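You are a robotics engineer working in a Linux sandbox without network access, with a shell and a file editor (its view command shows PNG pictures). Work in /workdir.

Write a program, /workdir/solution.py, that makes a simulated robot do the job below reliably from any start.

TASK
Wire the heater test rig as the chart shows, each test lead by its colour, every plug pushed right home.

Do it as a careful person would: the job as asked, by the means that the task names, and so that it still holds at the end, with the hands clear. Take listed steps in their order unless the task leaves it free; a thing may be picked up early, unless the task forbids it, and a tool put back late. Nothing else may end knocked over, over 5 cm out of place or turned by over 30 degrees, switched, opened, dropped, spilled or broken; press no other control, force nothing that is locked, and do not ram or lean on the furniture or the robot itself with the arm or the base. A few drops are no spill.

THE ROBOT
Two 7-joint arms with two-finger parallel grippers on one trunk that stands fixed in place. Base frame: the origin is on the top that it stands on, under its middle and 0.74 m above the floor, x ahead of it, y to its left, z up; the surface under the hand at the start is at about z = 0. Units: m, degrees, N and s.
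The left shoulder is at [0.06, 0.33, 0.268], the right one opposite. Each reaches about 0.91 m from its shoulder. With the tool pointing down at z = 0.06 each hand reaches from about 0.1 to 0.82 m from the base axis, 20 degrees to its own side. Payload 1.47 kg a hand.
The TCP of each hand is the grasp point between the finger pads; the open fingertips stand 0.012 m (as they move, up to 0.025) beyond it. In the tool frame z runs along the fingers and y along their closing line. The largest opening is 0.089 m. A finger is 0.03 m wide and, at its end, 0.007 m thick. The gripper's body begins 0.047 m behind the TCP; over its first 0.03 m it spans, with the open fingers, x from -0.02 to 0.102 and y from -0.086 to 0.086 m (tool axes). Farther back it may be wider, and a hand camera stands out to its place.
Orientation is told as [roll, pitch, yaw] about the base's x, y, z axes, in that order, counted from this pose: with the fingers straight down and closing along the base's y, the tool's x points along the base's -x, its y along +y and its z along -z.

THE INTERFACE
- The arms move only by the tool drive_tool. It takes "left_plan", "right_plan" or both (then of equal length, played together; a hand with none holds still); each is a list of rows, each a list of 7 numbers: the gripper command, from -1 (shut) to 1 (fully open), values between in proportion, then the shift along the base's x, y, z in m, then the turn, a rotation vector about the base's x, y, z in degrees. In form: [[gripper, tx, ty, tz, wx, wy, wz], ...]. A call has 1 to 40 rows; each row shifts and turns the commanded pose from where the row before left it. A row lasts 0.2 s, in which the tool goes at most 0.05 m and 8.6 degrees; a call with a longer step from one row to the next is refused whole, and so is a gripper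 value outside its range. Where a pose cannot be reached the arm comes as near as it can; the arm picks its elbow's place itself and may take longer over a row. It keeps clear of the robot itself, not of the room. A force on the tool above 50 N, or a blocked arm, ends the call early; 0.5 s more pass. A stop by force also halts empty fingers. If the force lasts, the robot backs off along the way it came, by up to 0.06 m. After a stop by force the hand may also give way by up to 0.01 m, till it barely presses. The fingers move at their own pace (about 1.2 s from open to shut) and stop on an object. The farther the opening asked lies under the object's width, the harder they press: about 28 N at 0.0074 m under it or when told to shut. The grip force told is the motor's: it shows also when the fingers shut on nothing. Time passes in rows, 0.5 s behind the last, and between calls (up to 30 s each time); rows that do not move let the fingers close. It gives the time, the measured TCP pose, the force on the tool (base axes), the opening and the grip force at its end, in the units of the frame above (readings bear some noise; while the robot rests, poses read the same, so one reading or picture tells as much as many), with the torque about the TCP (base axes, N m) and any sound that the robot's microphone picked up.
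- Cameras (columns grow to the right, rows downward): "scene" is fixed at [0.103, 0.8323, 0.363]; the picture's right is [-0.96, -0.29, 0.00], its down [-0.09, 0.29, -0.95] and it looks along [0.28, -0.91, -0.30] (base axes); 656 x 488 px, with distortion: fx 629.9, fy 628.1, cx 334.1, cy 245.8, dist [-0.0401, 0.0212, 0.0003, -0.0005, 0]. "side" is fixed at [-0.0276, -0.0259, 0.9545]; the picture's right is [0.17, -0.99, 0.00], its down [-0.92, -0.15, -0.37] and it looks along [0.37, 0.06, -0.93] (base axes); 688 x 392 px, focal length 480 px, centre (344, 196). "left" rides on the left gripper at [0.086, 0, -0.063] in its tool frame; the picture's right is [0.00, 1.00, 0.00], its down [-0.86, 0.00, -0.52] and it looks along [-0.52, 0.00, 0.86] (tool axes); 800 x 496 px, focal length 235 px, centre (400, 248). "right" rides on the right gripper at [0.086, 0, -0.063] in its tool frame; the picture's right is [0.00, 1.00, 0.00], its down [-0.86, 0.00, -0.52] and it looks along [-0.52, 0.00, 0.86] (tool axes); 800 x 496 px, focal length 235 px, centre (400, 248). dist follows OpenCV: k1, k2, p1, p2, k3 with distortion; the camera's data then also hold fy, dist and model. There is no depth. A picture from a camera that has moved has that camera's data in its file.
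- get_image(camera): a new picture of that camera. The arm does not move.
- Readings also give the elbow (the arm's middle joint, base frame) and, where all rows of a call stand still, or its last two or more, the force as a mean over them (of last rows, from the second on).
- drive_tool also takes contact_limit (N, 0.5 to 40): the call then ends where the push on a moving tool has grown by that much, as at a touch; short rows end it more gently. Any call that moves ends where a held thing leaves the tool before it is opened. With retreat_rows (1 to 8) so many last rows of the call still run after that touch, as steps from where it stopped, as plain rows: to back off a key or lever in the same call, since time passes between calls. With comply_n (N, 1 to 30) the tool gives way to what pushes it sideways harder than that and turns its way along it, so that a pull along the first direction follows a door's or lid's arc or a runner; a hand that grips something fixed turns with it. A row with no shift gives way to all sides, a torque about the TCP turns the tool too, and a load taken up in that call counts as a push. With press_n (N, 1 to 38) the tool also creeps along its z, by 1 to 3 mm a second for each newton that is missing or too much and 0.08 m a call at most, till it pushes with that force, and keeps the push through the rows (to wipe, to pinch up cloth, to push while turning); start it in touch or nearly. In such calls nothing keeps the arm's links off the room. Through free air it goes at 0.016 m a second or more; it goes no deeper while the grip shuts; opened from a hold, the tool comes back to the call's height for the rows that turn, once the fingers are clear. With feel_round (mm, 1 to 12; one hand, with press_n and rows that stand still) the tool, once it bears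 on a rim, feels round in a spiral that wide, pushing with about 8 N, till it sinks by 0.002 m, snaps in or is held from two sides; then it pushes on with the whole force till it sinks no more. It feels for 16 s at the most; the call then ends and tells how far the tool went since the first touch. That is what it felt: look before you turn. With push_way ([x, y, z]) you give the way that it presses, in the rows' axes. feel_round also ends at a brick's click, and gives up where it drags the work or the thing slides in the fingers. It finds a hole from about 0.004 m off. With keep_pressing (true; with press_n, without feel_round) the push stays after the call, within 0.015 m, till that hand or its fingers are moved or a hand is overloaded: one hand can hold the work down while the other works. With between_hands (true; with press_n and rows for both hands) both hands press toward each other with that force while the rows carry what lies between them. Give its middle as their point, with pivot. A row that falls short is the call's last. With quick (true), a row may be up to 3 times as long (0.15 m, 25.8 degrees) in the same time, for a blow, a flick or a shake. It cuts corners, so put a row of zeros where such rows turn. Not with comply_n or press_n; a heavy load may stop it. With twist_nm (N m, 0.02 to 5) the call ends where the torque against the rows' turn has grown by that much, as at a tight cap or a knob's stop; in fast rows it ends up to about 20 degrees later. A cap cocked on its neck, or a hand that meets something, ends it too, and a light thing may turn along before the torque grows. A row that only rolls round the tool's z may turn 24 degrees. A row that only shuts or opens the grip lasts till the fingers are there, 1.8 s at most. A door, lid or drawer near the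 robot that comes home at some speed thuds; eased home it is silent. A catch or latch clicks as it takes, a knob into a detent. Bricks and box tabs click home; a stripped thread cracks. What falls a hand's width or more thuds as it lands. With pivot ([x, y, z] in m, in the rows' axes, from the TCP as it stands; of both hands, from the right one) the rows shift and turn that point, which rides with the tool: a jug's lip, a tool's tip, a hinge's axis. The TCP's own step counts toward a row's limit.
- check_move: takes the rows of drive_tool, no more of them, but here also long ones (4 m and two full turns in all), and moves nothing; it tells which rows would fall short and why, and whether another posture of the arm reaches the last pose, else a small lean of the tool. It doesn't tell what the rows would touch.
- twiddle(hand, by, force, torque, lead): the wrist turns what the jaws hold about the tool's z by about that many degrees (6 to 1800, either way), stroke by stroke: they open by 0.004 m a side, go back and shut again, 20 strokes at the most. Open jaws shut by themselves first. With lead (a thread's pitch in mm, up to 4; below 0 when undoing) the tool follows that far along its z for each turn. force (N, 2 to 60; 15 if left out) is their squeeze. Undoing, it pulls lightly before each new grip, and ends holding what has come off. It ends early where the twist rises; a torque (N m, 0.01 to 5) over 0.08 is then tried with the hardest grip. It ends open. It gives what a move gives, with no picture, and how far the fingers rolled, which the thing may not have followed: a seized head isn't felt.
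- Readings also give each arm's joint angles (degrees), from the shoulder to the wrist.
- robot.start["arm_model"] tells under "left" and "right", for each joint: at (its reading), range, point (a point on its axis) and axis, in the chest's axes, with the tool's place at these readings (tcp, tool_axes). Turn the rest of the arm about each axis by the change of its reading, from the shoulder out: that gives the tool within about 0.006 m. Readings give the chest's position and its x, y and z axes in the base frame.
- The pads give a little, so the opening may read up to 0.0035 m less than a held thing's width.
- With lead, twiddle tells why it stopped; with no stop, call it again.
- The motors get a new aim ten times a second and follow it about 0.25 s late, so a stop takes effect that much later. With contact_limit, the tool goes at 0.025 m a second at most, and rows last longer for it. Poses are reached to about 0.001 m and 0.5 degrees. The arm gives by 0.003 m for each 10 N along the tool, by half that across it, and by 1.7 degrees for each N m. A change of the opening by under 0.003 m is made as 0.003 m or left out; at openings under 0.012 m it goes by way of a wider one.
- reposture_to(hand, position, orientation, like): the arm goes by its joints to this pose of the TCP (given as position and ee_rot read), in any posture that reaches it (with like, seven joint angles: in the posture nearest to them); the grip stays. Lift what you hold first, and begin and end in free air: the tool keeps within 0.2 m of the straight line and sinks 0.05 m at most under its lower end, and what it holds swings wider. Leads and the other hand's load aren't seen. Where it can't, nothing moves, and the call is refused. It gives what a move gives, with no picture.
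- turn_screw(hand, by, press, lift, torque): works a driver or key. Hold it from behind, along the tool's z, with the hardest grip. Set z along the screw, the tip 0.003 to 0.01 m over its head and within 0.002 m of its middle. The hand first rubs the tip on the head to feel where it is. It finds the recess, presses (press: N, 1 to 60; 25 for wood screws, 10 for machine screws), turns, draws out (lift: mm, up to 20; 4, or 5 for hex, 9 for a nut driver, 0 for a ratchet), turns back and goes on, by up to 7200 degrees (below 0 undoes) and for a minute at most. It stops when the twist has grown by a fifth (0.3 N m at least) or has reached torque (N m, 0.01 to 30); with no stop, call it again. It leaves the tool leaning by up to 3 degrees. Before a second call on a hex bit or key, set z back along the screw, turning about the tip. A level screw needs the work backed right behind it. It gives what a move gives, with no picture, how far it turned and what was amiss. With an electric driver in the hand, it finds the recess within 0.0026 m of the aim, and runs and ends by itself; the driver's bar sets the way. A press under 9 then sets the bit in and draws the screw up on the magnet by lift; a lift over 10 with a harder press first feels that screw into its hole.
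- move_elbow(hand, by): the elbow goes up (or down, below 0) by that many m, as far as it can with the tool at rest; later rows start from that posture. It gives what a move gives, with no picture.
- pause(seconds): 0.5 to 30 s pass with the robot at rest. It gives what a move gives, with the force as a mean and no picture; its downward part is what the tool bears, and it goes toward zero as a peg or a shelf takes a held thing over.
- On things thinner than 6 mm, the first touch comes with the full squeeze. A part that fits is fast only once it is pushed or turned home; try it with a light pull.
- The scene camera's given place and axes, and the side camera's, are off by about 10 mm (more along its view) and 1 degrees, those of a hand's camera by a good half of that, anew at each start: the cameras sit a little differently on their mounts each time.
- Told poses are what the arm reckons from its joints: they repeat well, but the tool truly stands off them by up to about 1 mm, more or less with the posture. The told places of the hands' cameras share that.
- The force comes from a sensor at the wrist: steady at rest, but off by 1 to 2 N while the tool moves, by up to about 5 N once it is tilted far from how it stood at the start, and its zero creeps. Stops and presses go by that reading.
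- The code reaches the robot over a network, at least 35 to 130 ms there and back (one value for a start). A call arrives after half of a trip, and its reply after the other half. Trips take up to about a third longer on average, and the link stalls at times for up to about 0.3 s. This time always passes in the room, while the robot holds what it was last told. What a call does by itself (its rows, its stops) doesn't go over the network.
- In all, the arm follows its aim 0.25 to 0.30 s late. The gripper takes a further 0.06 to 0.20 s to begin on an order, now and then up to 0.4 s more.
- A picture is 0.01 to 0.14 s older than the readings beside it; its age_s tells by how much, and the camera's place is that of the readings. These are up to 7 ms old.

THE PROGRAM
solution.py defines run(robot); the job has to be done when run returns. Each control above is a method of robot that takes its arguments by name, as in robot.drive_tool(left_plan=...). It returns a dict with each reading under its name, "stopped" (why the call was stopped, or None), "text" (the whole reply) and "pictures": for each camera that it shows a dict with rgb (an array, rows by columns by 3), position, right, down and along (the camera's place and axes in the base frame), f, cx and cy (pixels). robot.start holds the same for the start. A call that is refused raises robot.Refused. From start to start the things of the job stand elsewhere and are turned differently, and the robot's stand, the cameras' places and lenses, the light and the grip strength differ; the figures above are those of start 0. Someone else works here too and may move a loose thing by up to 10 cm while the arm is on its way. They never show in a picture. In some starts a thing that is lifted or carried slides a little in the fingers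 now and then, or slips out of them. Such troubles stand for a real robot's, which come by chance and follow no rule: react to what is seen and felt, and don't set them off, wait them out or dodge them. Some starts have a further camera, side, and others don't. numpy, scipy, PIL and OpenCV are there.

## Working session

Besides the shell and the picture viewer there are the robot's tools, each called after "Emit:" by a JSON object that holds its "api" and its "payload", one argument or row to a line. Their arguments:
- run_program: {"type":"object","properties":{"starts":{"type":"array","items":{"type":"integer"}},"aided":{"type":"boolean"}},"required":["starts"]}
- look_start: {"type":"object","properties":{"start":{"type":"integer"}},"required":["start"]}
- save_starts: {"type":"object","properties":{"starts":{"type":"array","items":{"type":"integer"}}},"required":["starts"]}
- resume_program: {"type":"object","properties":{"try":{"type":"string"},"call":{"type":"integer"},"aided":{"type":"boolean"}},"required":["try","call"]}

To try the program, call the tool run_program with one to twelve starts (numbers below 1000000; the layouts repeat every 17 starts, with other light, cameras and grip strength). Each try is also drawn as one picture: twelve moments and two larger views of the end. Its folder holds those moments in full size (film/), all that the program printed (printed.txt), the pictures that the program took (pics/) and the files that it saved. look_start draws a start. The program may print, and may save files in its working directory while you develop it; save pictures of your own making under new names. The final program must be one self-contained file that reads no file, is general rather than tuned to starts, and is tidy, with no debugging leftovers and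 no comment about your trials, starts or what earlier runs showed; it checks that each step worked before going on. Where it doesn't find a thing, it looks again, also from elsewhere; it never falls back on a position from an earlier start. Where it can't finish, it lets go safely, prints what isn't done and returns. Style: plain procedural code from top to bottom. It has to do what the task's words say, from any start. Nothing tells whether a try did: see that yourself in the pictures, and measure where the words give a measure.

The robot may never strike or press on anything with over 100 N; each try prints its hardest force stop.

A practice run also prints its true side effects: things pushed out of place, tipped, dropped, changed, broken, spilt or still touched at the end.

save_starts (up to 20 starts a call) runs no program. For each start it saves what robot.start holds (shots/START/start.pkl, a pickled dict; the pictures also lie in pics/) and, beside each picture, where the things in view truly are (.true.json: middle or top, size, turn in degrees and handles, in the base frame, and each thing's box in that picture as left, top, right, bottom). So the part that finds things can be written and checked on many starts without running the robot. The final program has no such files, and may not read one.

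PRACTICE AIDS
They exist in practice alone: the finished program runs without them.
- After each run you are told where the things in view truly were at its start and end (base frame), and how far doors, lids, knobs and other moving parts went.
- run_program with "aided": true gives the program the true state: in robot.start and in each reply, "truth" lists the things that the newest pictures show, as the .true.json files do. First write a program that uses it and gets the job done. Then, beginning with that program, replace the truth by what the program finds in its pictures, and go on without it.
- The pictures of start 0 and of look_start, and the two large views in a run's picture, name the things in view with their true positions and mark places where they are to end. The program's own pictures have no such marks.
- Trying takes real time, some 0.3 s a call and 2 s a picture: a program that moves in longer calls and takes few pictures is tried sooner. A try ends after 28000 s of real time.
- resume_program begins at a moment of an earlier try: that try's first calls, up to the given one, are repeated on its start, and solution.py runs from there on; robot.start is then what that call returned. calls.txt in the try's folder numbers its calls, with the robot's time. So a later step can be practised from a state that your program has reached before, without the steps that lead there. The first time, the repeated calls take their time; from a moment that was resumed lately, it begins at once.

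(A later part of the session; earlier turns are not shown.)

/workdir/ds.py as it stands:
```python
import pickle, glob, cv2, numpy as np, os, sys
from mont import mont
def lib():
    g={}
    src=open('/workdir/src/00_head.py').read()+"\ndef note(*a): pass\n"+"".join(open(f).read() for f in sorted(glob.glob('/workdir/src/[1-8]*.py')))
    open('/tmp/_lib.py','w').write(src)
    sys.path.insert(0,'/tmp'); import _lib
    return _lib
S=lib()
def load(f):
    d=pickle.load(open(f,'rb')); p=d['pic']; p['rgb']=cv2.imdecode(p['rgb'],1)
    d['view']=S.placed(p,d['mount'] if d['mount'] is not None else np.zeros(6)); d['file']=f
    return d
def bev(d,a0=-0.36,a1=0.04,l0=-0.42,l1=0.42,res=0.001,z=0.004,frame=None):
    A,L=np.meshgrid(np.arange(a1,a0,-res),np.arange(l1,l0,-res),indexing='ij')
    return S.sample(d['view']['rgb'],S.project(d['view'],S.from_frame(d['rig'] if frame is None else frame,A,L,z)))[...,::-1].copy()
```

```bash
cd /workdir && cat src/50_plan.py src/60_work.py src/90_run.py
```

```text
# ---------------------------------------------------------------- choosing what to take, and how

def sockets_of(job, colour):
    return [k for k, name in enumerate(job["wiring"]) if name == colour]


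def empty_sockets(job, colour):
    return [k for k in sockets_of(job, colour) if k not in job["seated"]]


def seat(rig, socket):
    """The place of a plug that is right home in that socket."""
    return np.array([*from_frame(rig, -BODY_FRONT, SOCKET_Y[socket])[:2], rig[2]])


def setbacks(job, kind, place):
    """How often something of that kind has gone wrong at that place."""
    return sum(what == kind and np.linalg.norm(place[:2] - where[:2]) < 0.015 for what, where in job["setbacks"])


def loose_plugs(job, hand, view, plan, colour):
    """The plugs of a colour that lie on the bench, with their likeness; not the rig, the seated plugs or the arms' feet."""
    rig, plugs = job["rig"][hand], []
    for place, score in find_plugs(plan, colour):
        ahead, left = into_frame(rig, place)
        raised = onto_level(view, project(view, np.array([*place[:2], PLUG_RADIUS])), SOCKET_Z)
        on_rig = ahead > -0.003 and abs(left) < RIG_HALF_LENGTH + 0.5 * ahead
        seated = any(np.linalg.norm(raised[:2] - seat(rig, k)[:2]) < 0.015 for k in sockets_of(job, colour) if k in job["seated"])
        on_foot = any(np.linalg.norm(place[:2] - shoulder(job, arm)) < 0.075 for arm in HANDS)
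        score -= 0.12 * setbacks(job, colour, place)
        if score > 0.6 and not (on_rig or seated or on_foot):
            plugs.append((place, score))
    return sorted(plugs, key=lambda plug: -plug[1])


def litter(plan, colour, places, half_length, inner, outer):
    """Square centimetres of other things beside each place, from inner to outer on both sides of its middle line."""
    ahead, side, left = lattice(np.arange(-half_length, half_length + 0.001, 0.002), [-1.0, 1.0], np.arange(inner + 0.001, outer, 0.002))
    others = np.max([layer for name, layer in plan["layers"].items() if name != colour], 0)
    return 0.04 * (read_plan(plan, others, spread(places, ahead, side * left), 1.0) > 0.45).sum(1)


def holds_along(plan, colour, place):
    """Places to hold a plug or its cord, each with how far it lies ahead of the plug's middle and how much is in the fingers' way."""
    alongs = np.arange(0.012, -0.026, -0.004)
    cord = trace_cord(plan, colour, place, 14)
    spots = [np.r_[place[:2] + along * unit(place[2]), place[2]] for along in alongs] + cord
    alongs = np.r_[alongs, PLUG_BACK - 0.01 * np.arange(1, len(cord) + 1)]
    across = np.maximum(0.0, litter(plan, colour, spots, 0.017, 0.0, 0.004) - 0.4 * (alongs > -0.002) - 0.08)
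    beside = litter(plan, colour, spots, 0.015, 0.004, 0.010) + litter(plan, None, spots, 0.015, 0.010, WORK_GAP / 2 + 0.008)
    return zip(alongs, spots, 12.0 * np.minimum(across, 0.4) + np.where(alongs > PLUG_BACK, 1.5, 7.0) * np.minimum(beside, 1.5))


def grip_pose(spot, yaw, roll, radius):
    """The pose that holds a round thing lying at that spot with the lower fingertip just over the bench,
    and how far the thing's axis then is beyond the TCP."""
    lean = np.radians(abs(roll))
    beyond = TIP_REACH - (radius - 0.0004 - (WORK_GAP / 2 + 0.007) * np.sin(lean)) / np.cos(lean)
    return drawn_back(np.array([*spot[:2], radius, yaw, 0.0, roll]), beyond), beyond


def has_room(job, hand, pose):
    """Whether fingers, knuckles and camera stay off the rig and the seated plugs at that pose."""
    along, side, rise = lattice([-0.015, 0.0, 0.015], [-1.0, 1.0], np.arange(0.0, 0.1, 0.004))
    flare = np.interp(rise, [0.016, 0.018, 0.04, 0.048, 0.062, 0.068, 0.1], [0.0075, 0.012, 0.012, 0.018, 0.031, 0.045, 0.05])
    back, across = lattice([0.03, 0.066, 0.102], [-0.045, 0.0, 0.045])
    outline = np.vstack([np.column_stack([along, side * (WORK_GAP / 2 + flare), TIP_REACH - rise]),
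                         np.column_stack([back, across, np.full(9, -0.047)])])
    points = pose[:3] + outline @ axes_of(pose).T
    ahead, left = into_frame(job["rig"][hand], points)
    height = np.where(np.abs(left) < RIG_HALF_LENGTH + 0.003, 0.076 * (ahead > -0.003) + 0.022 * (ahead > 0.015), 0.0)
    for socket in job["seated"]:
        height = np.maximum(height, 0.042 * ((np.abs(left - SOCKET_Y[socket]) < 0.01) & (ahead > -0.046)))
    return bool(np.all((height == 0.0) | (points[:, 2] > height)))


def can_hold_at(job, hand, xy, yaw, margin=0.0):
    return within_reach(job, hand, np.array([*xy[:2], HOVER_Z]), margin) and -8.0 < winding(job, hand, xy, yaw) < 368.0


def socket_yaw(job, hand, yaw, socket):
    """The yaw at the socket for a plug held at that yaw, turning the way that leaves its cord a plain loop."""
    side = 60.0 if socket == max(sockets_of(job, job["wiring"][socket])) else -60.0
    return yaw + wrap(job["rig"][hand][2] - yaw - side) + side


def can_plug_in(job, hand, yaw, socket):
    return can_hold_at(job, hand, seat(job["rig"][hand], socket), socket_yaw(job, hand, yaw, socket))


def ways_to_hold(job, spot, margin=0.0):
    """Each hand and yaw that can hold something lying at that spot, and whether the hand then faces its way."""
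    yaws = wrap(spot[2]) + 180.0 * np.arange(-3, 4)
    return [(hand, yaw, abs(wrap(yaw - spot[2])) < 90.0) for hand in job["rig"] for yaw in yaws if can_hold_at(job, hand, spot, yaw, margin)]


def least_lean(job, hand, spot, yaw, radius):
    """The most upright grip at that spot that has room, as grip_pose gives it; None if there is none."""
    for roll in (0, 4, -4, 8, -8, 10, -10, 12, -12, 15, -15):
        pose, beyond = grip_pose(spot, yaw, roll, radius)
        if beyond < TIP_REACH - 0.001 and has_room(job, hand, pose):
            return pose, beyond
    return None, None


def best_grip(job, plan, colour, place, socket, like=None):
    """The cheapest grip on that plug or its cord: one that serves to plug it in, else one to lay it down better.

    With like, only grips by the same hand at about the same yaw count."""
    grips = []
    for along, spot, clutter in holds_along(plan, colour, place):
        for hand, yaw, facing_on in ways_to_hold(job, spot):
            if (along < -0.07 and not facing_on) or (like and (hand != like["hand"] or abs(yaw - like["pose"][3]) > 80.0)):
                continue
            pose, beyond = least_lean(job, hand, spot, yaw, PLUG_RADIUS if along > PLUG_BACK else CORD_RADIUS)
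            if pose is None:
                continue
            direct = facing_on and -0.021 < along < -0.003 and beyond < TIP_REACH - 0.002 and can_plug_in(job, hand, yaw, socket)
            stretch = np.linalg.norm(spot[:2] - shoulder(job, hand))
            cost = 20.0 * abs(along + 0.008) + 0.04 * abs(pose[5]) + clutter + 3.0 * (not direct) + 0.5 * (not facing_on)
            cost += 5.0 * max(0.0, abs(stretch - 0.46) - 0.16) + 3.0 * setbacks(job, hand, spot) + 1.5 * setbacks(job, "grip", spot)
            grips.append({"cost": cost, "hand": hand, "pose": pose, "beyond": beyond, "along": along, "spot": spot,
                          "direct": direct, "colour": colour, "place": place, "socket": socket, "mess": clutter})
    return min(grips, key=lambda grip: grip["cost"], default=None)


def trouble_ahead(job, rig, place, far_end, socket):
    """How ill it suits to begin a lead with that plug.

    The leads nearest the rig go first, as the loops will cover them; and the far end should be drawn to where it can be reached."""
    ahead, left = into_frame(rig, np.array([place[:2], far_end]))
    folding = max(0.0, (left[0] - SOCKET_Y[socket]) * np.sign(left[0] - left[1]))
    anchor = from_frame(rig, -0.06, SOCKET_Y[socket])[:2]
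    trailing = anchor + (far_end - anchor) * min(1.0, 0.3 / np.linalg.norm(far_end - anchor))
    return 6.0 - 40.0 * ahead.mean() + 6.0 * folding + 2.0 * (leeway(job, trailing) < 0.04)


def next_grip(job, hand, view):
    """The best grip that this view of the bench offers. A lead with one end in comes before the others."""
    rig, grips = job["rig"][hand], []
    plan = plan_view(view, rig, [*from_frame(rig, -0.16, 0.0)[:2], rig[2]], 0.56, 1.1, 0.001)
    for colour in COLOURS:
        empty = empty_sockets(job, colour)
        plugs = loose_plugs(job, hand, view, plan, colour)[:len(empty)] if empty else []
        note("plugs", colour, [np.round([*into_frame(rig, p), wrap(p[2] - rig[2]), s], 3).tolist() for p, s in plugs])
        for k, (place, score) in enumerate(plugs):
            socket = empty[0 if wrap(place[2] - rig[2]) > 0.0 else -1]
            grip = best_grip(job, plan, colour, place, socket)
            if grip:
                far_end = plugs[1 - k][0][:2] if len(plugs) == 2 else place[:2] - 0.36 * unit(place[2])
                rank = grip["cost"] + 20.0 * max(0.0, 0.85 - score)
                rank += trouble_ahead(job, rig, place, far_end, socket) if len(empty) == 2 else 0.0
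                grips.append(dict(grip, rank=rank, score=score, far_end=far_end, bench=plan))
    return min(grips, key=lambda grip: grip["rank"], default=None)


def lies_ready(job, place, socket):
    """Whether a plug lying about there could be taken straight to that socket."""
    return any(facing_on and can_plug_in(job, hand, yaw, socket) and 15.0 < winding(job, hand, place, yaw) < 345.0
               and has_room(job, hand, grip_pose(place, yaw, 0.0, PLUG_RADIUS)[0])
               for hand, yaw, facing_on in ways_to_hold(job, place, 0.045))


def resting_pose(job, grip):
    """Where to set the hand down so that its plug comes to lie clear, within its cord's reach, and ready to be plugged in."""
    hand, colour, spot, length, rig = grip["hand"], grip["colour"], grip["spot"], -grip["along"], job["rig"][grip["hand"]]
    ahead, left, turn = lattice(np.arange(-0.30, -0.055, 0.012), np.arange(-0.30, 0.28, 0.02), np.arange(-120.0, 121.0, 20.0))
    spots, headings = from_frame(rig, ahead, left)[:, :2], spot[2] + turn
    costs = np.abs(np.linalg.norm(spots - spot[:2], axis=1) - 0.03) + 0.0008 * np.abs(turn)
    if length < 0.05:
        places = np.column_stack([spots + length * unit(headings).T, headings])
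    else:
        trail = grip["place"][:2] - spots
        places = np.column_stack([spots + trail * np.minimum(1.0, length / np.linalg.norm(trail, axis=1))[:, None], bearing(trail.T)])
        costs += 0.003 * np.abs(wrap(places[:, 2] - headings))
    anchors = [from_frame(rig, -0.06, SOCKET_Y[k])[:2] for k in sockets_of(job, colour) if k in job["seated"]]
    chords = spots - (anchors[0] if anchors else grip["far_end"])
    spans, bends = np.linalg.norm(chords, axis=1) + length, np.abs(wrap(bearing(chords.T) - headings))
    if anchors:
        costs += 0.002 * np.maximum(0.0, bends - 50.0) + np.maximum(0.0, 0.2 - spans) + np.where(spans > 0.295, np.inf, 0.0)
    else:
        costs += 0.002 * np.maximum(0.0, bends - 15.0) + 2.0 * np.maximum(0.0, 0.39 - spans)
    order = np.argsort(costs)[:4000]
    costs = costs[order] + sum(weight * litter(grip["bench"], colour, places[order], half_length, 0.0, half_width)
                               for weight, half_length, half_width in ((0.15, 0.03, 0.014), (0.025, 0.04, 0.03)))
    best = (np.inf, None)
    for cost, k in sorted(zip(costs, order)):
        if cost >= best[0]:
            break
        pose = np.array([*spots[k], TIP_REACH + 0.002, grip["pose"][3] + turn[k], 0.0, 0.0])
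        if can_hold_at(job, hand, pose, pose[3], 0.01) and has_room(job, hand, pose):
            cost += 0.4 * (not lies_ready(job, places[k], grip["socket"])) + 0.1 * setbacks(job, "laid", pose)
            best = min(best, (cost + 3.0 * max(0.0, 0.045 - leeway(job, places[k])), pose), key=lambda choice: choice[0])
    return best[1]


# ---------------------------------------------------------------- handling the plugs

def view_from(job, back, left, height, pitch, tag):
    """A view from that place in front of the rig, by whichever hand gets there; the hand at work is asked first."""
    for hand in sorted(job["rig"], key=lambda name: name not in job["out"]):
        pose = kept_off(job, facing(job, hand, job["rig"][hand], back, left, height, 0.0, pitch), 0.04)
        if within_reach(job, hand, pose):
            take_turn(job, hand)
            if travel(job, hand, pose):
                return hand, look(job, hand, tag)
    return None, None


def choose(job):
    """Looks over the bench, from as many places as it takes, and picks the next grip."""
    begun = [colour for colour in COLOURS if len(empty_sockets(job, colour)) == 1]
    grips = []
    for back, left, pitch in ((0.12, 0.0, 9), (0.12, -0.17, 9), (0.12, 0.17, 9), (0.16, 0.0, 24)):
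        hand, view = view_from(job, back, left, 0.24, pitch, "over")
        grip = next_grip(job, hand, view) if view else None
        if grip:
            grips.append(grip)
            if grip["score"] > 0.8 and (grip["colour"] in begun or not begun):
                break
    return min(grips, key=lambda grip: grip["rank"], default=None)


def close_in(job, grip):
    """Brings the hand over the chosen spot and works the grip out anew from a close picture."""
    hand, colour = grip["hand"], grip["colour"]
    take_turn(job, hand)
    for go in (travel, approach, approach):
        hover = np.array([*grip["spot"][:2], HOVER_Z, grip["pose"][3], 0.0, 0.0])
        if not go(job, hand, hover):
            job["setbacks"].append((hand, grip["spot"]))
            return None
        view = look(job, hand, "close_" + colour)
        plan = plan_view(view, job["rig"][hand], [*(grip["spot"][:2] + grip["place"][:2]) / 2, hover[3]], 0.3, 0.26, 0.0006)
        near = [place for place, _ in loose_plugs(job, hand, view, plan, colour) if np.linalg.norm(place[:2] - grip["place"][:2]) < 0.035]
        if not near:
            job["setbacks"].append((colour, grip["place"]))
            return None
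        better = best_grip(job, plan, colour, near[0], grip["socket"], grip)
        if better is None:
            job["setbacks"].append((hand, grip["spot"]))
            return None
        grip = dict(grip, **better)
        tell("close", grip)
        if np.linalg.norm(grip["spot"][:2] - hover[:2]) < (0.02 if grip["direct"] else 0.06) and abs(grip["pose"][3] - hover[3]) < 30.0:
            break
    return grip


def lower(job, hand, pose):
    """Lowers the nearly shut fingers to a pose, gently at the end. Gives how far they stopped from it."""
    set_fingers(job, hand, WORK_GAP)
    if move(job, hand, [drawn_back(pose, HOVER_Z - pose[2]), drawn_back(pose, 0.045)], step=0.02):
        move(job, hand, [drawn_back(pose, back) for back in np.linspace(0.01, 0.0, 6)], step=0.005, contact_limit=5.0)
    return np.linalg.norm(measured(job, hand)[:3] - pose[:3])


def take(job, grip):
    """Shuts the fingers on the plug or cord, and notes how deep it sits in them. Tells whether they hold it alone."""
    hand, on_plug = grip["hand"], grip["along"] > PLUG_BACK
    if lower(job, hand, drawn_back(grip["pose"], 0.0 if on_plug else -0.001)) > 0.008:
        return False
    gap = set_fingers(job, hand, 0.0)
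    if on_plug and gap > 0.0133:
        # A cord beside the plug is caught too: take the plug from just above it.
        set_fingers(job, hand, WORK_GAP)
        move(job, hand, [drawn_back(job["aim"][hand], 0.0035)])
        gap = set_fingers(job, hand, 0.0)
    short = (grip["pose"][:3] - measured(job, hand)[:3]) @ axes_of(grip["pose"])[:, 2]
    grip["beyond"] = min(grip["beyond"] + short, TIP_REACH - 0.001)
    grip["direct"] = grip["direct"] and gap > 0.0105
    note("took", gap, round(short, 4))
    return 0.0015 < gap < (0.0133 if grip["along"] > -0.05 else 0.0055)


def let_go(job, hand):
    set_fingers(job, hand, WORK_GAP)
    move(job, hand, [drawn_back(job["aim"][hand], max(HOVER_Z - job["aim"][hand][2], 0.0))], step=0.02)


def carry(job, hand, goal):
    """Lifts what the hand holds and takes it over a pose. Tells whether it got there with the same hold."""
    held = job["reply"][hand + "_finger_gap"]
    lifted, goal = drawn_back(job["aim"][hand], CARRY_Z - job["aim"][hand][2]), at_height(goal, CARRY_Z)
    way = [kept_off(job, lifted + (goal - lifted) * part, -0.01) for part in (0.25, 0.5, 0.75)]
    arrived = move(job, hand, [lifted], step=0.015) and move(job, hand, way + [goal], step=0.02)
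    return arrived and job["reply"][hand + "_finger_gap"] > 0.8 * held


def lay_down(job, grip):
    """Sets what the hand still holds down at a better place."""
    hand = grip["hand"]
    pose = resting_pose(job, grip) if job["reply"][hand + "_finger_gap"] > 0.0015 else None
    note("lay down", None if pose is None else np.round([*into_frame(job["rig"][hand], pose), wrap(pose[3] - job["rig"][hand][2])], 3))
    if pose is not None:
        job["setbacks"].append(("laid", pose))
        carry(job, hand, pose)
    if job["reply"][hand + "_finger_gap"] > 0.0015:
        move(job, hand, [at_height(job["aim"][hand], TIP_REACH + 0.004)], step=0.005, contact_limit=4.0)


def socket_pose(job, hand, socket, yaw, out, beyond):
    """The pose that holds a plug in line with a socket, the TCP so far out from the rig's face."""
    return np.array([*from_frame(job["rig"][hand], -out, SOCKET_Y[socket], SOCKET_Z + beyond), yaw, 0.0, 0.0])


def press_home(job, hand, most):
    """Pushes the held plug on in short steps, with the hand kept level and free of side loads,
    till it has snapped in and bears, or the push reaches so many newtons. Tells whether it snapped in."""
    way, start = np.r_[unit(job["rig"][hand][2]), 0.0], measured(job, hand)
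    for _ in range(16):
        force, now = np.array(job["reply"][hand + "_wrist_force"]), measured(job, hand)
        push, gone = -force @ way, (now - start)[:3] @ way
        if push > (12.0 if "snap" in job["heard"] else most) or gone > 0.015:
            break
        goal = job["aim"][hand] + np.r_[0.003 * way + (force + push * way) / 3500.0, 0.0, -now[4], 0.0]
        stopped = drive(job, hand, rows_through(job["aim"][hand], [goal] * 2, 0.0, 0.04, 7.5))["stopped"]
        job["aim"][hand] = measured(job, hand) if stopped else goal
        if stopped:
            break
    note("press", round(push), round(gone, 4), "snap" in job["heard"])
    move(job, hand, [np.r_[start[:3] + (gone - push / 10000.0) * way, start[3], 0.0, 0.0]], step=0.005)
    return "snap" in job["heard"]


def start_pin(job, grip, yaw):
    """Carries the held plug to its socket and feels its pin into the hole. Gives how deep the pin is in."""
    hand, rig, length = grip["hand"], job["rig"][grip["hand"]], PIN_TIP - grip["along"]
    far, near, level, inside = (socket_pose(job, hand, grip["socket"], yaw, length - depth, grip["beyond"] + rise)
                                for depth, rise in ((-0.016, 0.0), (-0.010, 0.012), (-0.006, 0.0), (0.010, 0.0)))
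    if not (carry(job, hand, kept_off(job, far, -0.012)) and move(job, hand, [near, level], step=0.005, contact_limit=8.0)):
        return 0.0
    move(job, hand, [inside], step=0.002, contact_limit=5.0)
    if into_frame(rig, measured(job, hand))[0] + length < 0.007:
        note("feel", round(into_frame(rig, measured(job, hand))[0] + length, 4))
        drive(job, hand, [[-1.0] + [0.0] * 6] * 4, press_n=10.0, feel_round=5.0, push_way=[*unit(rig[2]).tolist(), 0.0])
        job["aim"][hand] = measured(job, hand)
        note("off", np.round([into_frame(rig, job["aim"][hand])[0] + length, into_frame(rig, job["aim"][hand])[1] - SOCKET_Y[grip["socket"]], job["aim"][hand][2] - level[2]], 4))
    return into_frame(rig, measured(job, hand))[0] + length


def plug_in(job, grip):
    """Puts the held plug into its socket and pushes it home; else draws it out again. Tells whether it is home."""
    hand, socket, rig = grip["hand"], grip["socket"], job["rig"][grip["hand"]]
    yaw = socket_yaw(job, hand, grip["pose"][3], socket)
    job["heard"] = ""
    depth = start_pin(job, grip, yaw)
    if depth > 0.0065:
        if press_home(job, hand, 22.0):
            return True
        # A harder push would slide along the plug's body, so the fingers go behind its shoulder.
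        grip["along"] = TAIL_HOLD
        set_fingers(job, hand, WORK_GAP)
        move(job, hand, [socket_pose(job, hand, socket, yaw, PIN_TIP - TAIL_HOLD - 0.011, TIP_REACH - 0.007)], step=0.005)
        if set_fingers(job, hand, 0.0) > 0.005 and press_home(job, hand, 38.0):
            return True
    pose = job["aim"][hand]
    inside = into_frame(rig, pose)[0] + PIN_TIP - grip["along"]
    if inside > -0.004 and job["reply"][hand + "_finger_gap"] > 0.005:
        # Only a plug that is home stays in against a light pull.
        came_out = move(job, hand, [pose - (inside + 0.006) * np.r_[unit(rig[2]), np.zeros(4)]], step=0.003, contact_limit=12.0)
        note("pulled", came_out)
        return depth > 0.0065 and not came_out
    return False


def handle(job, grip):
    """One go at a plug: plugs it in if it can be held for that, else lays it down better."""
    tell("plan", grip)
    grip = close_in(job, grip)
    if grip is None:
        return
    if not take(job, grip):
        job["setbacks"].append(("grip", grip["spot"]))
    elif grip["direct"] and plug_in(job, grip):
        job["seated"].add(grip["socket"])
        note("SEATED")
    else:
        job["setbacks"].append(("grip", grip["spot"]))
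        lay_down(job, grip)
    let_go(job, grip["hand"])


def seated_fit(job, hand, view, socket):
    """How much a plug of the right colour shows in that socket, and how far it stands out from being home."""
    rig = job["rig"][hand]
    place, colour = seat(rig, socket), job["wiring"][socket]
    fit, score = settle(plan_view(view, rig, place, 0.16, 0.12, 0.0006, SOCKET_Z), colour, place, 0.005, 2.0, 9)
    return score, -into_frame(place, fit)[0]


def inspect(job):
    for sockets in ((0, 1, 2), (3, 4, 5, 6), (7, 8, 9)):
        hand, view = view_from(job, 0.01, SOCKET_Y[list(sockets)].mean(), 0.14, 0, "check")
        if view:
            note("check", *["%d:%.2f/%.1f" % (k, *np.multiply(seated_fit(job, hand, view, k), [1, 1000])) for k in sockets])


def run(robot):
    job = {"robot": robot, "reply": robot.start, "gap": {hand: WORK_GAP for hand in HANDS}, "out": set(HANDS),
           "mount": {}, "rig": {}, "wiring": None, "seated": set(), "setbacks": [], "heard": ""}
    job["aim"] = {hand: measured(job, hand) for hand in HANDS}
    first, rig = search_rig(job)
    if rig is None:
        print("Nothing is wired: the rig wasn't found.")
        return
    for hand in sorted(HANDS, key=lambda name: name != first):
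        take_turn(job, hand)
        if calibrate(job, hand, rig):
            rig = job["rig"][hand]
            job["wiring"] = job["wiring"] or study_chart(job, hand)
    if not job["wiring"]:
        print("Nothing is wired: the chart couldn't be read.")
        return
    for _ in range(22):
        grip = choose(job) if len(job["seated"]) < 10 else None
        if grip is None:
            break
        handle(job, grip)
    inspect(job)
    view_from(job, 0.12, 0.0, 0.24, 9, "over")
    for hand in job["out"]:
        park(job, hand)
    print(sorted(job["seated"]))
```

```bash
cd /workdir && cat src/20_see.py src/25_chart.py src/30_plugs.py src/40_survey.py
```

```text
# ---------------------------------------------------------------- pictures and geometry

def placed(picture, mount):
    """The picture with its camera's place corrected by the mount's error (shift and turn, in camera axes)."""
    axes = np.column_stack([picture["right"], picture["down"], picture["along"]])
    return {"rgb": picture["rgb"], "f": picture["f"], "centre": np.array([picture["cx"], picture["cy"]]) - 0.5,
            "eye": np.asarray(picture["position"]) + axes @ mount[:3],
            "axes": axes @ Rotation.from_rotvec(mount[3:]).as_matrix()}


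def project(view, points):
    local = (points - view["eye"]) @ view["axes"]
    return local[..., :2] / np.maximum(local[..., 2:], 1e-4) * view["f"] + view["centre"]


def rays(view, pixels):
    flat = (np.asarray(pixels, float) - view["centre"]) / view["f"]
    return np.concatenate([flat, np.ones_like(flat[..., :1])], -1) @ view["axes"].T


def onto_level(view, pixels, height):
    ways = rays(view, pixels)
    return view["eye"] + ways * (height - view["eye"][2]) / np.minimum(ways[..., 2:], -1e-4)


def sample(image, pixels, outside=0.0):
    grid = np.asarray(pixels, np.float32)
    flat = grid if grid.ndim == 3 else grid.reshape(-1, 1, 2)
    values = cv2.remap(image, flat[..., 0], flat[..., 1], cv2.INTER_LINEAR, borderValue=(outside,) * 3)
    return values.reshape(grid.shape[:-1] + image.shape[2:])


def from_frame(frame, ahead, left, height=0.0):
    """Base coordinates of points given in a level frame [x, y, yaw]."""
    ahead, left, height = np.broadcast_arrays(ahead, left, height)
    c, s = unit(frame[2])
    return np.stack([frame[0] + c * ahead - s * left, frame[1] + s * ahead + c * left, height], -1)


def into_frame(frame, points):
    offset = np.asarray(points)[..., :2] - np.asarray(frame[:2])
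    return offset @ unit(frame[2]), offset @ unit(frame[2] + 90.0)


def disc(radius):
    return cv2.getStructuringElement(cv2.MORPH_ELLIPSE, (2 * radius + 1, 2 * radius + 1))


def blobs(mask, smallest, largest):
    """Middles and areas of the roundish patches of a mask."""
    _, _, stats, middles = cv2.connectedComponentsWithStats(mask.astype(np.uint8))
    width, height, area = stats[1:, 2], stats[1:, 3], stats[1:, 4]
    keep = (area >= smallest) & (area <= largest) & (width < 2.5 * height) & (height < 2.5 * width)
    keep &= area > 0.45 * width * height
    return middles[1:][keep], area[keep]


# ---------------------------------------------------------------- the rig and its chart

def brassiness(rgb):
    """How much yellower than the picture as a whole each pixel is."""
    image = cv2.GaussianBlur(rgb.astype(np.float32), (0, 0), 0.7)
    warm, cold = (image[..., 0] + image[..., 1]) / 2.0, image[..., 2]
    return warm - cold * np.median((warm + 1.0) / (cold + 1.0))


def best_row(points, spacings, slack):
    """Finds the sockets' pattern (five pairs in a row) among points of a plane.

    Gives the count of matches, the row's middle, and the step that stands for 1 m along the sockets' y."""
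    best = (0.0, None, None)
    first, second = np.triu_indices(10, 4)
    span = SOCKET_Y[first] - SOCKET_Y[second]
    for a in points:
        for b in points[points[:, 1] < a[1]]:
            steps = (a - b) / span[:, None]
            scale = np.linalg.norm(steps, axis=1)
            fits = (scale > spacings[0]) & (scale < spacings[1])
            if not fits.any():
                continue
            middles = a - steps[fits] * SOCKET_Y[first[fits], None]
            row = middles[:, None] + steps[fits][:, None] * SOCKET_Y[None, :, None]
            miss = np.linalg.norm(row[:, :, None] - points, axis=-1).min(-1) / scale[fits, None]
            score = np.clip(1.2 - 0.4 * miss / slack, 0.0, 1.0) * (miss < slack)
            k = score.sum(1).argmax()
            if score[k].sum() > best[0]:
                best = (score[k].sum(), middles[k], steps[fits][k])
    return best


def find_rig(view):
    """The rig's frame, roughly, from the row of brass rings on its dark face; None if it isn't seen."""
    brass = brassiness(view["rgb"])
    grey = cv2.GaussianBlur(view["rgb"].astype(np.float32).mean(2), (0, 0), 1.0)
    ground = cv2.morphologyEx(grey, cv2.MORPH_OPEN, disc(9))
    rise = cv2.morphologyEx(brass, cv2.MORPH_TOPHAT, disc(12)) / (ground + 10.0)
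    best = (8.0, None, None)
    for level in (0.2, 0.3, 0.45):
        mask = ndimage.binary_fill_holes((rise > level) & (ground < 0.7 * np.median(grey)))
        spots = onto_level(view, blobs(mask, 12, 700)[0], SOCKET_Z)[:, :2]
        spots = spots[np.linalg.norm(spots, axis=1) < 1.0]
        if 8 <= len(spots) <= 60:
            best = max(best, best_row(spots, (0.9, 1.1), 0.008), key=lambda row: row[0])
    return None if best[1] is None else np.array([*best[1], bearing(best[2]) - 90.0])


def find_rings(view, rig, reach=0.012):
    """Pixels of the empty sockets' middles, by socket number, looked for near where the rig's frame puts them."""
    cell = 0.0004
    brass = brassiness(view["rgb"])
    ticks = np.arange(-24, 25) * cell
    radius = np.hypot(*np.meshgrid(ticks, ticks))
    pattern = cv2.GaussianBlur(((radius < RING_RADIUS) & (radius > HOLE_RADIUS)).astype(np.float32), (0, 0), 1.5)
    count = int(reach / cell)
    ticks = np.arange(-24 - count, 25 + count) * cell
    found = {}
    for k, y in enumerate(SOCKET_Y):
        pixels = project(view, from_frame(rig, 0.0, y + ticks[None, :], SOCKET_Z + ticks[:, None]))
        match = cv2.matchTemplate(sample(brass, pixels), pattern, cv2.TM_CCOEFF_NORMED)
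        row, column = np.unravel_index(match.argmax(), match.shape)
        if match.max() < 0.8 or min(row, column) == 0 or max(row, column) == 2 * count:
            continue
        up, left = row + peak_shift(match[row - 1:row + 2, column]), column + peak_shift(match[row, column - 1:column + 2])
        found[k] = project(view, from_frame(rig, 0.0, y + (left - count) * cell, SOCKET_Z + (up - count) * cell))
    return found


def peak_shift(three):
    return 0.5 * (three[0] - three[2]) / min(three[0] - 2.0 * three[1] + three[2], -1e-9)


def tint(rgb, ground):
    """Logs of red to green, of blue to green and of green itself, each against the ground's."""
    ratio = np.log((rgb + 6.0) / (ground + 6.0))
    return np.stack([ratio[..., 0] - ratio[..., 1], ratio[..., 2] - ratio[..., 1], ratio[..., 1]], -1)


def read_chart(view):
    """The colour that the chart gives each socket, from its row of dots; None if they don't make five pairs."""
    image = cv2.GaussianBlur(view["rgb"].astype(np.float32), (0, 0), 0.7)
    value = image.max(2)
    ground = cv2.morphologyEx(value, cv2.MORPH_OPEN, disc(9))
    rise = np.log((cv2.morphologyEx(value, cv2.MORPH_OPEN, disc(3)) + 5.0) / (ground + 5.0))
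    best = (9.0, None, None)
    for level in (0.3, 0.45, 0.6):
        spots = blobs(rise > level, 25, 400)[0]
        spots = spots[onto_level(view, spots, 0.12)[:, :2] @ view["axes"][:2, 2] > 0.5][:, ::-1]
        if 10 <= len(spots) <= 80:
            best = max(best, best_row(spots, (250.0, 1000.0), 0.008), key=lambda row: row[0])
    if best[1] is None:
        return None
    dots = (best[1] + SOCKET_Y[:, None] * best[2])[:, ::-1]
    shades = sample(cv2.blur(image, (3, 3)), dots)
    paper = shades[shades.min(1).argmax()]
    note("chart", best[0], "")
    names = list(COLOURS)
    apart = np.linalg.norm(tint(shades, paper)[:, None, :2] - np.array([COLOURS[name] for name in names]), axis=-1)
    wiring = [names[k] for k in apart.argmin(1)]
    return wiring if all(wiring.count(name) == 2 for name in names) else None


# ---------------------------------------------------------------- the leads
# A plug's place is a level frame [x, y, heading of its pin].

def bench_colour(view, rig):
    """The colour of the bare bench in front of the rig, as this picture shows it."""
    points = from_frame(rig, *lattice(np.arange(-0.3, -0.02, 0.005), np.arange(-0.4, 0.4, 0.005)))
    shades = sample(view["rgb"], project(view, points)).astype(np.float32)
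    shades = shades[shades.min(1) > 20.0] + 6.0
    return np.median(shades / shades[:, 1:2], 0) * np.median(shades[:, 1]) - 6.0


def plan_view(view, rig, frame, depth, width, cell, height=PLUG_RADIUS):
    """The bench around a frame as seen from straight above, with how much of each lead's colour each cell shows."""
    ahead, left = np.arange(-depth / 2, depth / 2, cell), np.arange(-width / 2, width / 2, cell)
    pixels = project(view, from_frame(frame, ahead[:, None], left[None, :], height))
    rows, columns = view["rgb"].shape[:2]
    seen = ((pixels > 1.0) & (pixels < [columns - 2.0, rows - 2.0])).all(-1)
    image = sample(view["rgb"], np.clip(pixels, 0.0, [columns - 1.0, rows - 1.0]))
    red, blue, light = cv2.split(tint(cv2.GaussianBlur(image.astype(np.float32), (0, 0), 0.7), bench_colour(view, rig)))
    cool = cv2.GaussianBlur(blue - red, (0, 0), 0.0012 / cell)
    bare = ((np.abs(cool) < 0.045) & (light > -1.0)).astype(np.float32)
    shade, weight = (cv2.GaussianBlur(layer, (0, 0), 0.012 / cell) for layer in (light * bare, bare))
    pale = cv2.dilate(np.where(cool < 0.22, cool, 0.0) * (light * weight > shade + 0.1 * weight), disc(round(0.002 / cell)))
    deep_red = cv2.dilate(red + 2.0 * np.minimum(blue, 0.0), disc(round(0.0016 / cell))) > 0.38
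    shares = {"white": (light - shade / (weight + 1e-4) + blue) / 0.25 * (pale > 0.04) * (np.abs(cool) < 0.22),
              "brown": (red + 0.17 * np.minimum(blue, 0.0)) / 0.28 * ~deep_red, "red": red / 0.65 * deep_red,
              "yellow": -(blue + np.maximum(red, 0.0)) / 0.55, "blue": (blue - red) / 0.75}
    layers = {name: (np.clip(1.25 * share - 0.25, 0.0, 1.0) * seen).astype(np.float32) for name, share in shares.items()}
    layers["unseen"] = (~seen).astype(np.float32)
    return {"frame": frame, "corner": np.array([left[0], ahead[0]]), "cell": cell, "layers": layers, "image": image}


def read_plan(plan, layer, points, outside=0.0):
    ahead, left = into_frame(plan["frame"], points)
    return sample(layer, (np.stack([left, ahead], -1) - plan["corner"]) / plan["cell"], outside)


def spread(places, ahead, left):
    """Points given in a plug's own frame, for each of many places: an array of places by points by x and y."""
    places = np.asarray(places, float).reshape(-1, 3)
    c, s = unit(places[:, 2:])
    return np.stack([places[:, :1] + c * ahead - s * left, places[:, 1:2] + s * ahead + c * left], -1)


def lattice(*ticks):
    return np.stack([axis.ravel() for axis in np.meshgrid(*ticks, indexing="ij")])


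def likeness(plan, colour, places):
    """How much what lies at each place looks like a plug of that colour with the start of its cord, up to 1."""
    ahead, left = lattice(np.arange(-0.040, 0.0211, 0.002), np.arange(-0.0105, 0.011, 0.0015))
    radius = np.interp(ahead, [PLUG_BACK - 0.001, PLUG_BACK + 0.001, BODY_BACK], [CORD_RADIUS, 0.0036, PLUG_RADIUS])
    inside = np.minimum(radius - np.abs(left), BODY_FRONT + 0.0015 - ahead)
    shape = np.clip(0.5 + inside / 0.002, 0.0, 1.0)
    counts = (ahead < BODY_FRONT + 0.002) | (np.abs(left) > 0.0025) | (colour != "white")
    shape = shape[counts] - shape[counts].mean()
    shown = read_plan(plan, plan["layers"][colour], spread(places, ahead[counts], left[counts]))
    shown -= shown.mean(1, keepdims=True)
    return 2.0 * (shown @ shape) / ((shown ** 2).sum(1) + shape @ shape)


def settle(plan, colour, place, shift, turn, rounds):
    """Moves a place, in ever smaller steps, to where it fits a plug best. Gives the place and its likeness."""
    steps = lattice(*[[-1.0, 0.0, 1.0]] * 3).T
    for _ in range(rounds):
        shifts = spread(place, steps[:, 0] * shift, steps[:, 1] * shift / 2.0)[0]
        trials = np.column_stack([shifts, place[2] + steps[:, 2] * turn])
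        scores = likeness(plan, colour, trials)
        place, shift, turn = trials[scores.argmax()], shift * 0.65, turn * 0.65
    return place, scores.max()


def trace_cord(plan, colour, place, count):
    """Up to so many places along the cord behind a plug, a centimetre apart."""
    spots = [np.r_[place[:2] + PLUG_BACK * unit(place[2]), place[2]]]
    turns, lengths = np.arange(-24.0, 25.0, 4.0), -np.arange(0.003, 0.022, 0.003)
    for _ in range(count):
        trials = np.column_stack([np.tile(spots[-1][:2], (len(turns), 1)), spots[-1][2] + turns])
        shown = read_plan(plan, plan["layers"][colour], spread(trials, lengths, 0.0)).mean(1) - 0.003 * np.abs(turns)
        if shown.max() < 0.15:
            break
        heading = trials[shown.argmax(), 2]
        spots.append(np.r_[spots[-1][:2] - 0.01 * unit(heading), heading])
    return spots[1:]


def find_plugs(plan, colour):
    """Places that look like a plug of that colour, each with its likeness, the likeliest first."""
    near, around = (cv2.GaussianBlur(plan["layers"][colour], (0, 0), size / plan["cell"]) for size in (0.004, 0.014))
    bulk = near - around
    peaks = np.argwhere((bulk > 0.25) & (around < 0.5) & (bulk >= ndimage.maximum_filter(bulk, round(0.012 / plan["cell"]))))
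    found = []
    for peak in sorted(peaks, key=lambda cell: -bulk[tuple(cell)])[:40]:
        left, ahead = plan["corner"] + peak[::-1] * plan["cell"]
        along, headings = lattice(np.arange(-0.016, 0.0161, 0.004), np.arange(0.0, 360.0, 12.0))
        trials = np.column_stack([from_frame(plan["frame"], ahead, left)[:2] + (along * unit(headings)).T, headings])
        scores = likeness(plan, colour, trials)
        best = trials[scores.argmax()]
        turned = trials[(scores * (np.abs(wrap(headings - best[2])) > 90.0)).argmax()]
        for start in (best, turned):
            place, score = settle(plan, colour, start, 0.003, 5.0, 8)
            found.append((place, score - 0.025 * (4 - len(trace_cord(plan, colour, place, 4)))))
    plugs = []
    for place, score in sorted(found, key=lambda fit: -fit[1]):
        if score > 0.5 and all(np.linalg.norm(place[:2] - other[:2]) > 0.035 for other, _ in plugs):
            plugs.append((place, score))
    return plugs


# ---------------------------------------------------------------- getting to know the bench

def photograph(job, hand, tag):
    job["reply"] = job["robot"].pause(seconds=0.5)
    reply = job["robot"].get_image(camera=hand)
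    job["truth"] = reply.get("truth")
    keep(job, hand, reply["pictures"][hand], tag)
    return reply["pictures"][hand]


def look(job, hand, tag):
    return placed(photograph(job, hand, tag), job["mount"].get(hand, np.zeros(6)))


def facing(job, hand, rig, back, left, height, turn=0.0, pitch=0.0):
    """A pose in front of the rig's face."""
    place = from_frame(rig, -back, left, height)
    return np.array([*place, wound_yaw(job, hand, place, rig[2] + turn), pitch, 0.0])


def search_rig(job):
    """Looks about until the row of sockets is in sight."""
    for hand, y, yaw in (("left", -0.05, 0), ("left", -0.26, 20), ("left", -0.2, -20), ("left", 0.10, 25), ("left", 0.05, -25),
                         ("right", -0.05, -10)):
        take_turn(job, hand)
        xy = [0.26, y]
        if travel(job, hand, [*xy, 0.22, wound_yaw(job, hand, xy, yaw), -22.0, 0.0]):
            rig = find_rig(look(job, hand, "search"))
            if rig is not None:
                return hand, rig
    return None, None


def fit_mount(sightings, rig):
    """The camera's mount error and the rig's frame that best explain the rings seen from several poses."""
    def misses(guess):
        errors = [guess[:3] / 0.012, guess[3:6] / 0.02]
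        for picture, rings in sightings:
            sockets = from_frame(guess[6:], 0.0, SOCKET_Y[list(rings)], SOCKET_Z)
            errors.append((project(placed(picture, guess[:6]), sockets) - list(rings.values())).ravel())
        return np.concatenate(errors)

    fit = least_squares(misses, np.r_[np.zeros(6), rig], x_scale=[0.001] * 8 + [0.1], loss="soft_l1")
    return fit.x[:6], fit.x[6:], np.sqrt(np.mean(fit.fun ** 2))


def calibrate(job, hand, rig):
    """Views the sockets from several poses to learn how the hand's camera sits and where the rig stands."""
    side = HANDS[hand]
    sightings, mount, miss = [], np.zeros(6), np.inf
    stations = [(0.12, 0.0, 0.17, 0, -30), (0.09, 0.05, 0.13, 0, 0), (0.10, -0.06, 0.13, 45, -15), (0.08, 0.04, 0.12, 0, -35),
                (0.11, 0.10, 0.14, -30, -15), (0.14, 0.0, 0.20, 25, -20), (0.10, 0.12, 0.15, 10, -25)]
    for back, left, height, turn, pitch in stations:
        pose = facing(job, hand, rig, back, side * left, height, side * turn, pitch)
        if not within_reach(job, hand, pose) or not approach(job, hand, pose):
            continue
        picture = photograph(job, hand, "calib")
        view = placed(picture, mount)
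        if not sightings:
            seen = find_rig(view)
            rig = rig if seen is None else seen
        rings = find_rings(view, rig, 0.018)
        if len(rings) >= 4:
            sightings.append((picture, rings))
            mount, rig, miss = fit_mount(sightings, rig)
            note("calib", hand, len(rings), np.round(mount, 4), np.round(rig, 4), round(miss, 2))
        if len(sightings) >= 5 and miss < 1.0:
            break
    if len(sightings) < 3 or miss > 1.5:
        return False
    job["mount"][hand], job["rig"][hand] = mount, rig
    return True


def within_reach(job, hand, pose, margin=0.03):
    radius = np.linalg.norm(pose[:2] - shoulder(job, hand))
    return leeway(job, pose) > margin and radius < 0.71 - 0.2 * max(0.0, pose[2] - 0.04)


def approach(job, hand, pose):
    """Goes straight to a pose that is near, else by way of a new posture."""
    change = np.abs(pose - job["aim"][hand])
    if np.linalg.norm(change[:3]) < 0.2 and change[3] < 60.0 and move(job, hand, [pose], LOOK_GAP):
        return True
    return travel(job, hand, pose)


def study_chart(job, hand):
    for back, left, height, pitch in ((0.05, 0.0, 0.28, -55), (0.10, 0.05, 0.25, -55), (0.02, -0.04, 0.30, -52)):
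        if travel(job, hand, facing(job, hand, job["rig"][hand], back, left, height, 0.0, pitch)):
            wiring = read_chart(look(job, hand, "chart"))
            if wiring:
                return wiring
    return None
```

```bash
cd /workdir && ls && cat build.sh lg.sh tr.sh edit.py ov.py && ls tries 2>/dev/null | tail; nproc
```

```text
__pycache__
ba0.py
build.sh
devlib.py
ds.py
edit.py
lg.sh
mont.py
ov.py
pics
runs
shots
solution.py
src
src_v1
start0
t_col.py
t_dbg.py
t_g.py
t_plan.py
t_plug.py
t_pre.py
t_rig.py
tr.sh
v
vl.py
vz.py
#!/bin/bash
cd /workdir; cat src/00_head.py src/dbg.py $(ls src/[1-8]*.py) ${1:-src/90_run.py} > solution.py; python3 -m py_compile solution.py
#!/bin/bash
# one line per go
grep -v -E "^calib|^chart|^plugs|^   push" runs/$1/log.txt | grep -v -E "^shot p[0-9]+_(close|pre|post|seated|calib|chart|search|held|down|check)" | python3 -c "
import sys,re
out=''
for l in sys.stdin:
    if re.match(r'   [0-9]',l):
        if 'passed its limit' in l or 'blocked' in l or 'above 50' in l or 'left the' in l or 'no longer' in l: out+=' !!'+l.split()[0]+l[l.index('):')+1:].strip()[:28]
        continue
    l=l.strip()
    if l.startswith('shot'): out+='\n'+l[6:9]; continue
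    if l.startswith('plan'): w=l.split(); l='%s%s %s%s c%.1f'%(w[1][:3],w[2],w[3][0].upper(),w[4][0],float(w[6]))
    elif l.startswith('close'): w=l.split(); l='>%s%d r%s m%.1f'%(w[4][0],round(float(w[8])*1e3),w[10],float(w[12]))
    elif l.startswith('check'): l=l[6:]
    elif l.startswith('refused'): l='REF'
    else: l=re.sub(r'-?\d+\.\d*(e[-+]\d+)?',lambda m:'%.3g'%(float(m.group())*(1e3 if abs(float(m.group()))<0.5 else 1)),l); l=re.sub(r' +',' ',l).replace('True','T').replace('False','F').replace('press','P').replace('took','t').replace('lay down','lay').replace('SEATED','OK')
    out+=' '+l[:70]
print(out.replace(' r0',' ').replace(' m0.0',''))"
#!/bin/bash
# trace between two times
awk -v a=$2 -v b=$3 '/^   [0-9]/ && $1>=a && $1<=b' runs/$1/log.txt | sed -E "s/, /,/g; s/\{'contact_limit': ([0-9.]+)\}/cl/; s/\{'press_n.*\}/feel/; s/stopped in row ([0-9]+) \([a-z]+ hand\): (the force on the tool )?/STOP\1 /; s/ None//" | if [ -z "$4" ]; then sed -E 's/ el \[[^]]*\] q \[[^]]*\]//'; else cat; fi | cut -c4-${5:-135}
def sub(p,*pairs):
    p='/workdir/src/'+p
    s=open(p).read()
    for a,b in pairs:
        assert a in s,(p,a)
        s=s.replace(a,b)
    open(p,'w').write(s)
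def fn(p,name,text):
    import re
    p='/workdir/src/'+p
    s=open(p).read()
    a=s.index('def '+name+'(')
    m=re.search(r'\n\n\n(def |# )',s[a:])
    b=a+m.start() if m else len(s.rstrip())
    s=s[:a]+text.strip()+s[b:] if text.strip() else s[:a].rstrip('\n')+s[b:]
    open(p,'w').write(s)
from ds import *
ims=[]
for a in sys.argv[1:]:
    run,_,ks=a.partition(':')
    fs=[glob.glob(f'runs/{run}/p{int(k):03d}*')[0] for k in ks.split(',')] if ks else sorted(glob.glob(f'runs/{run}/*over*'))
    for f in fs:
        d=load(f)
        if 'over' in f: b=bev(d,-0.31,0.04,-0.38,0.36,0.0017)
        else:
            a,l=S.into_frame(d['rig'],d['pose']); b=bev(d,a-0.06,a+0.063,l-0.13,l+0.131,0.0006)
        cv2.putText(b,run[9:]+' '+os.path.basename(f)[1:4],(2,200),0,0.5,(0,255,0),1); ims.append(b)
mont(ims,4,'v/a.png')
2
```

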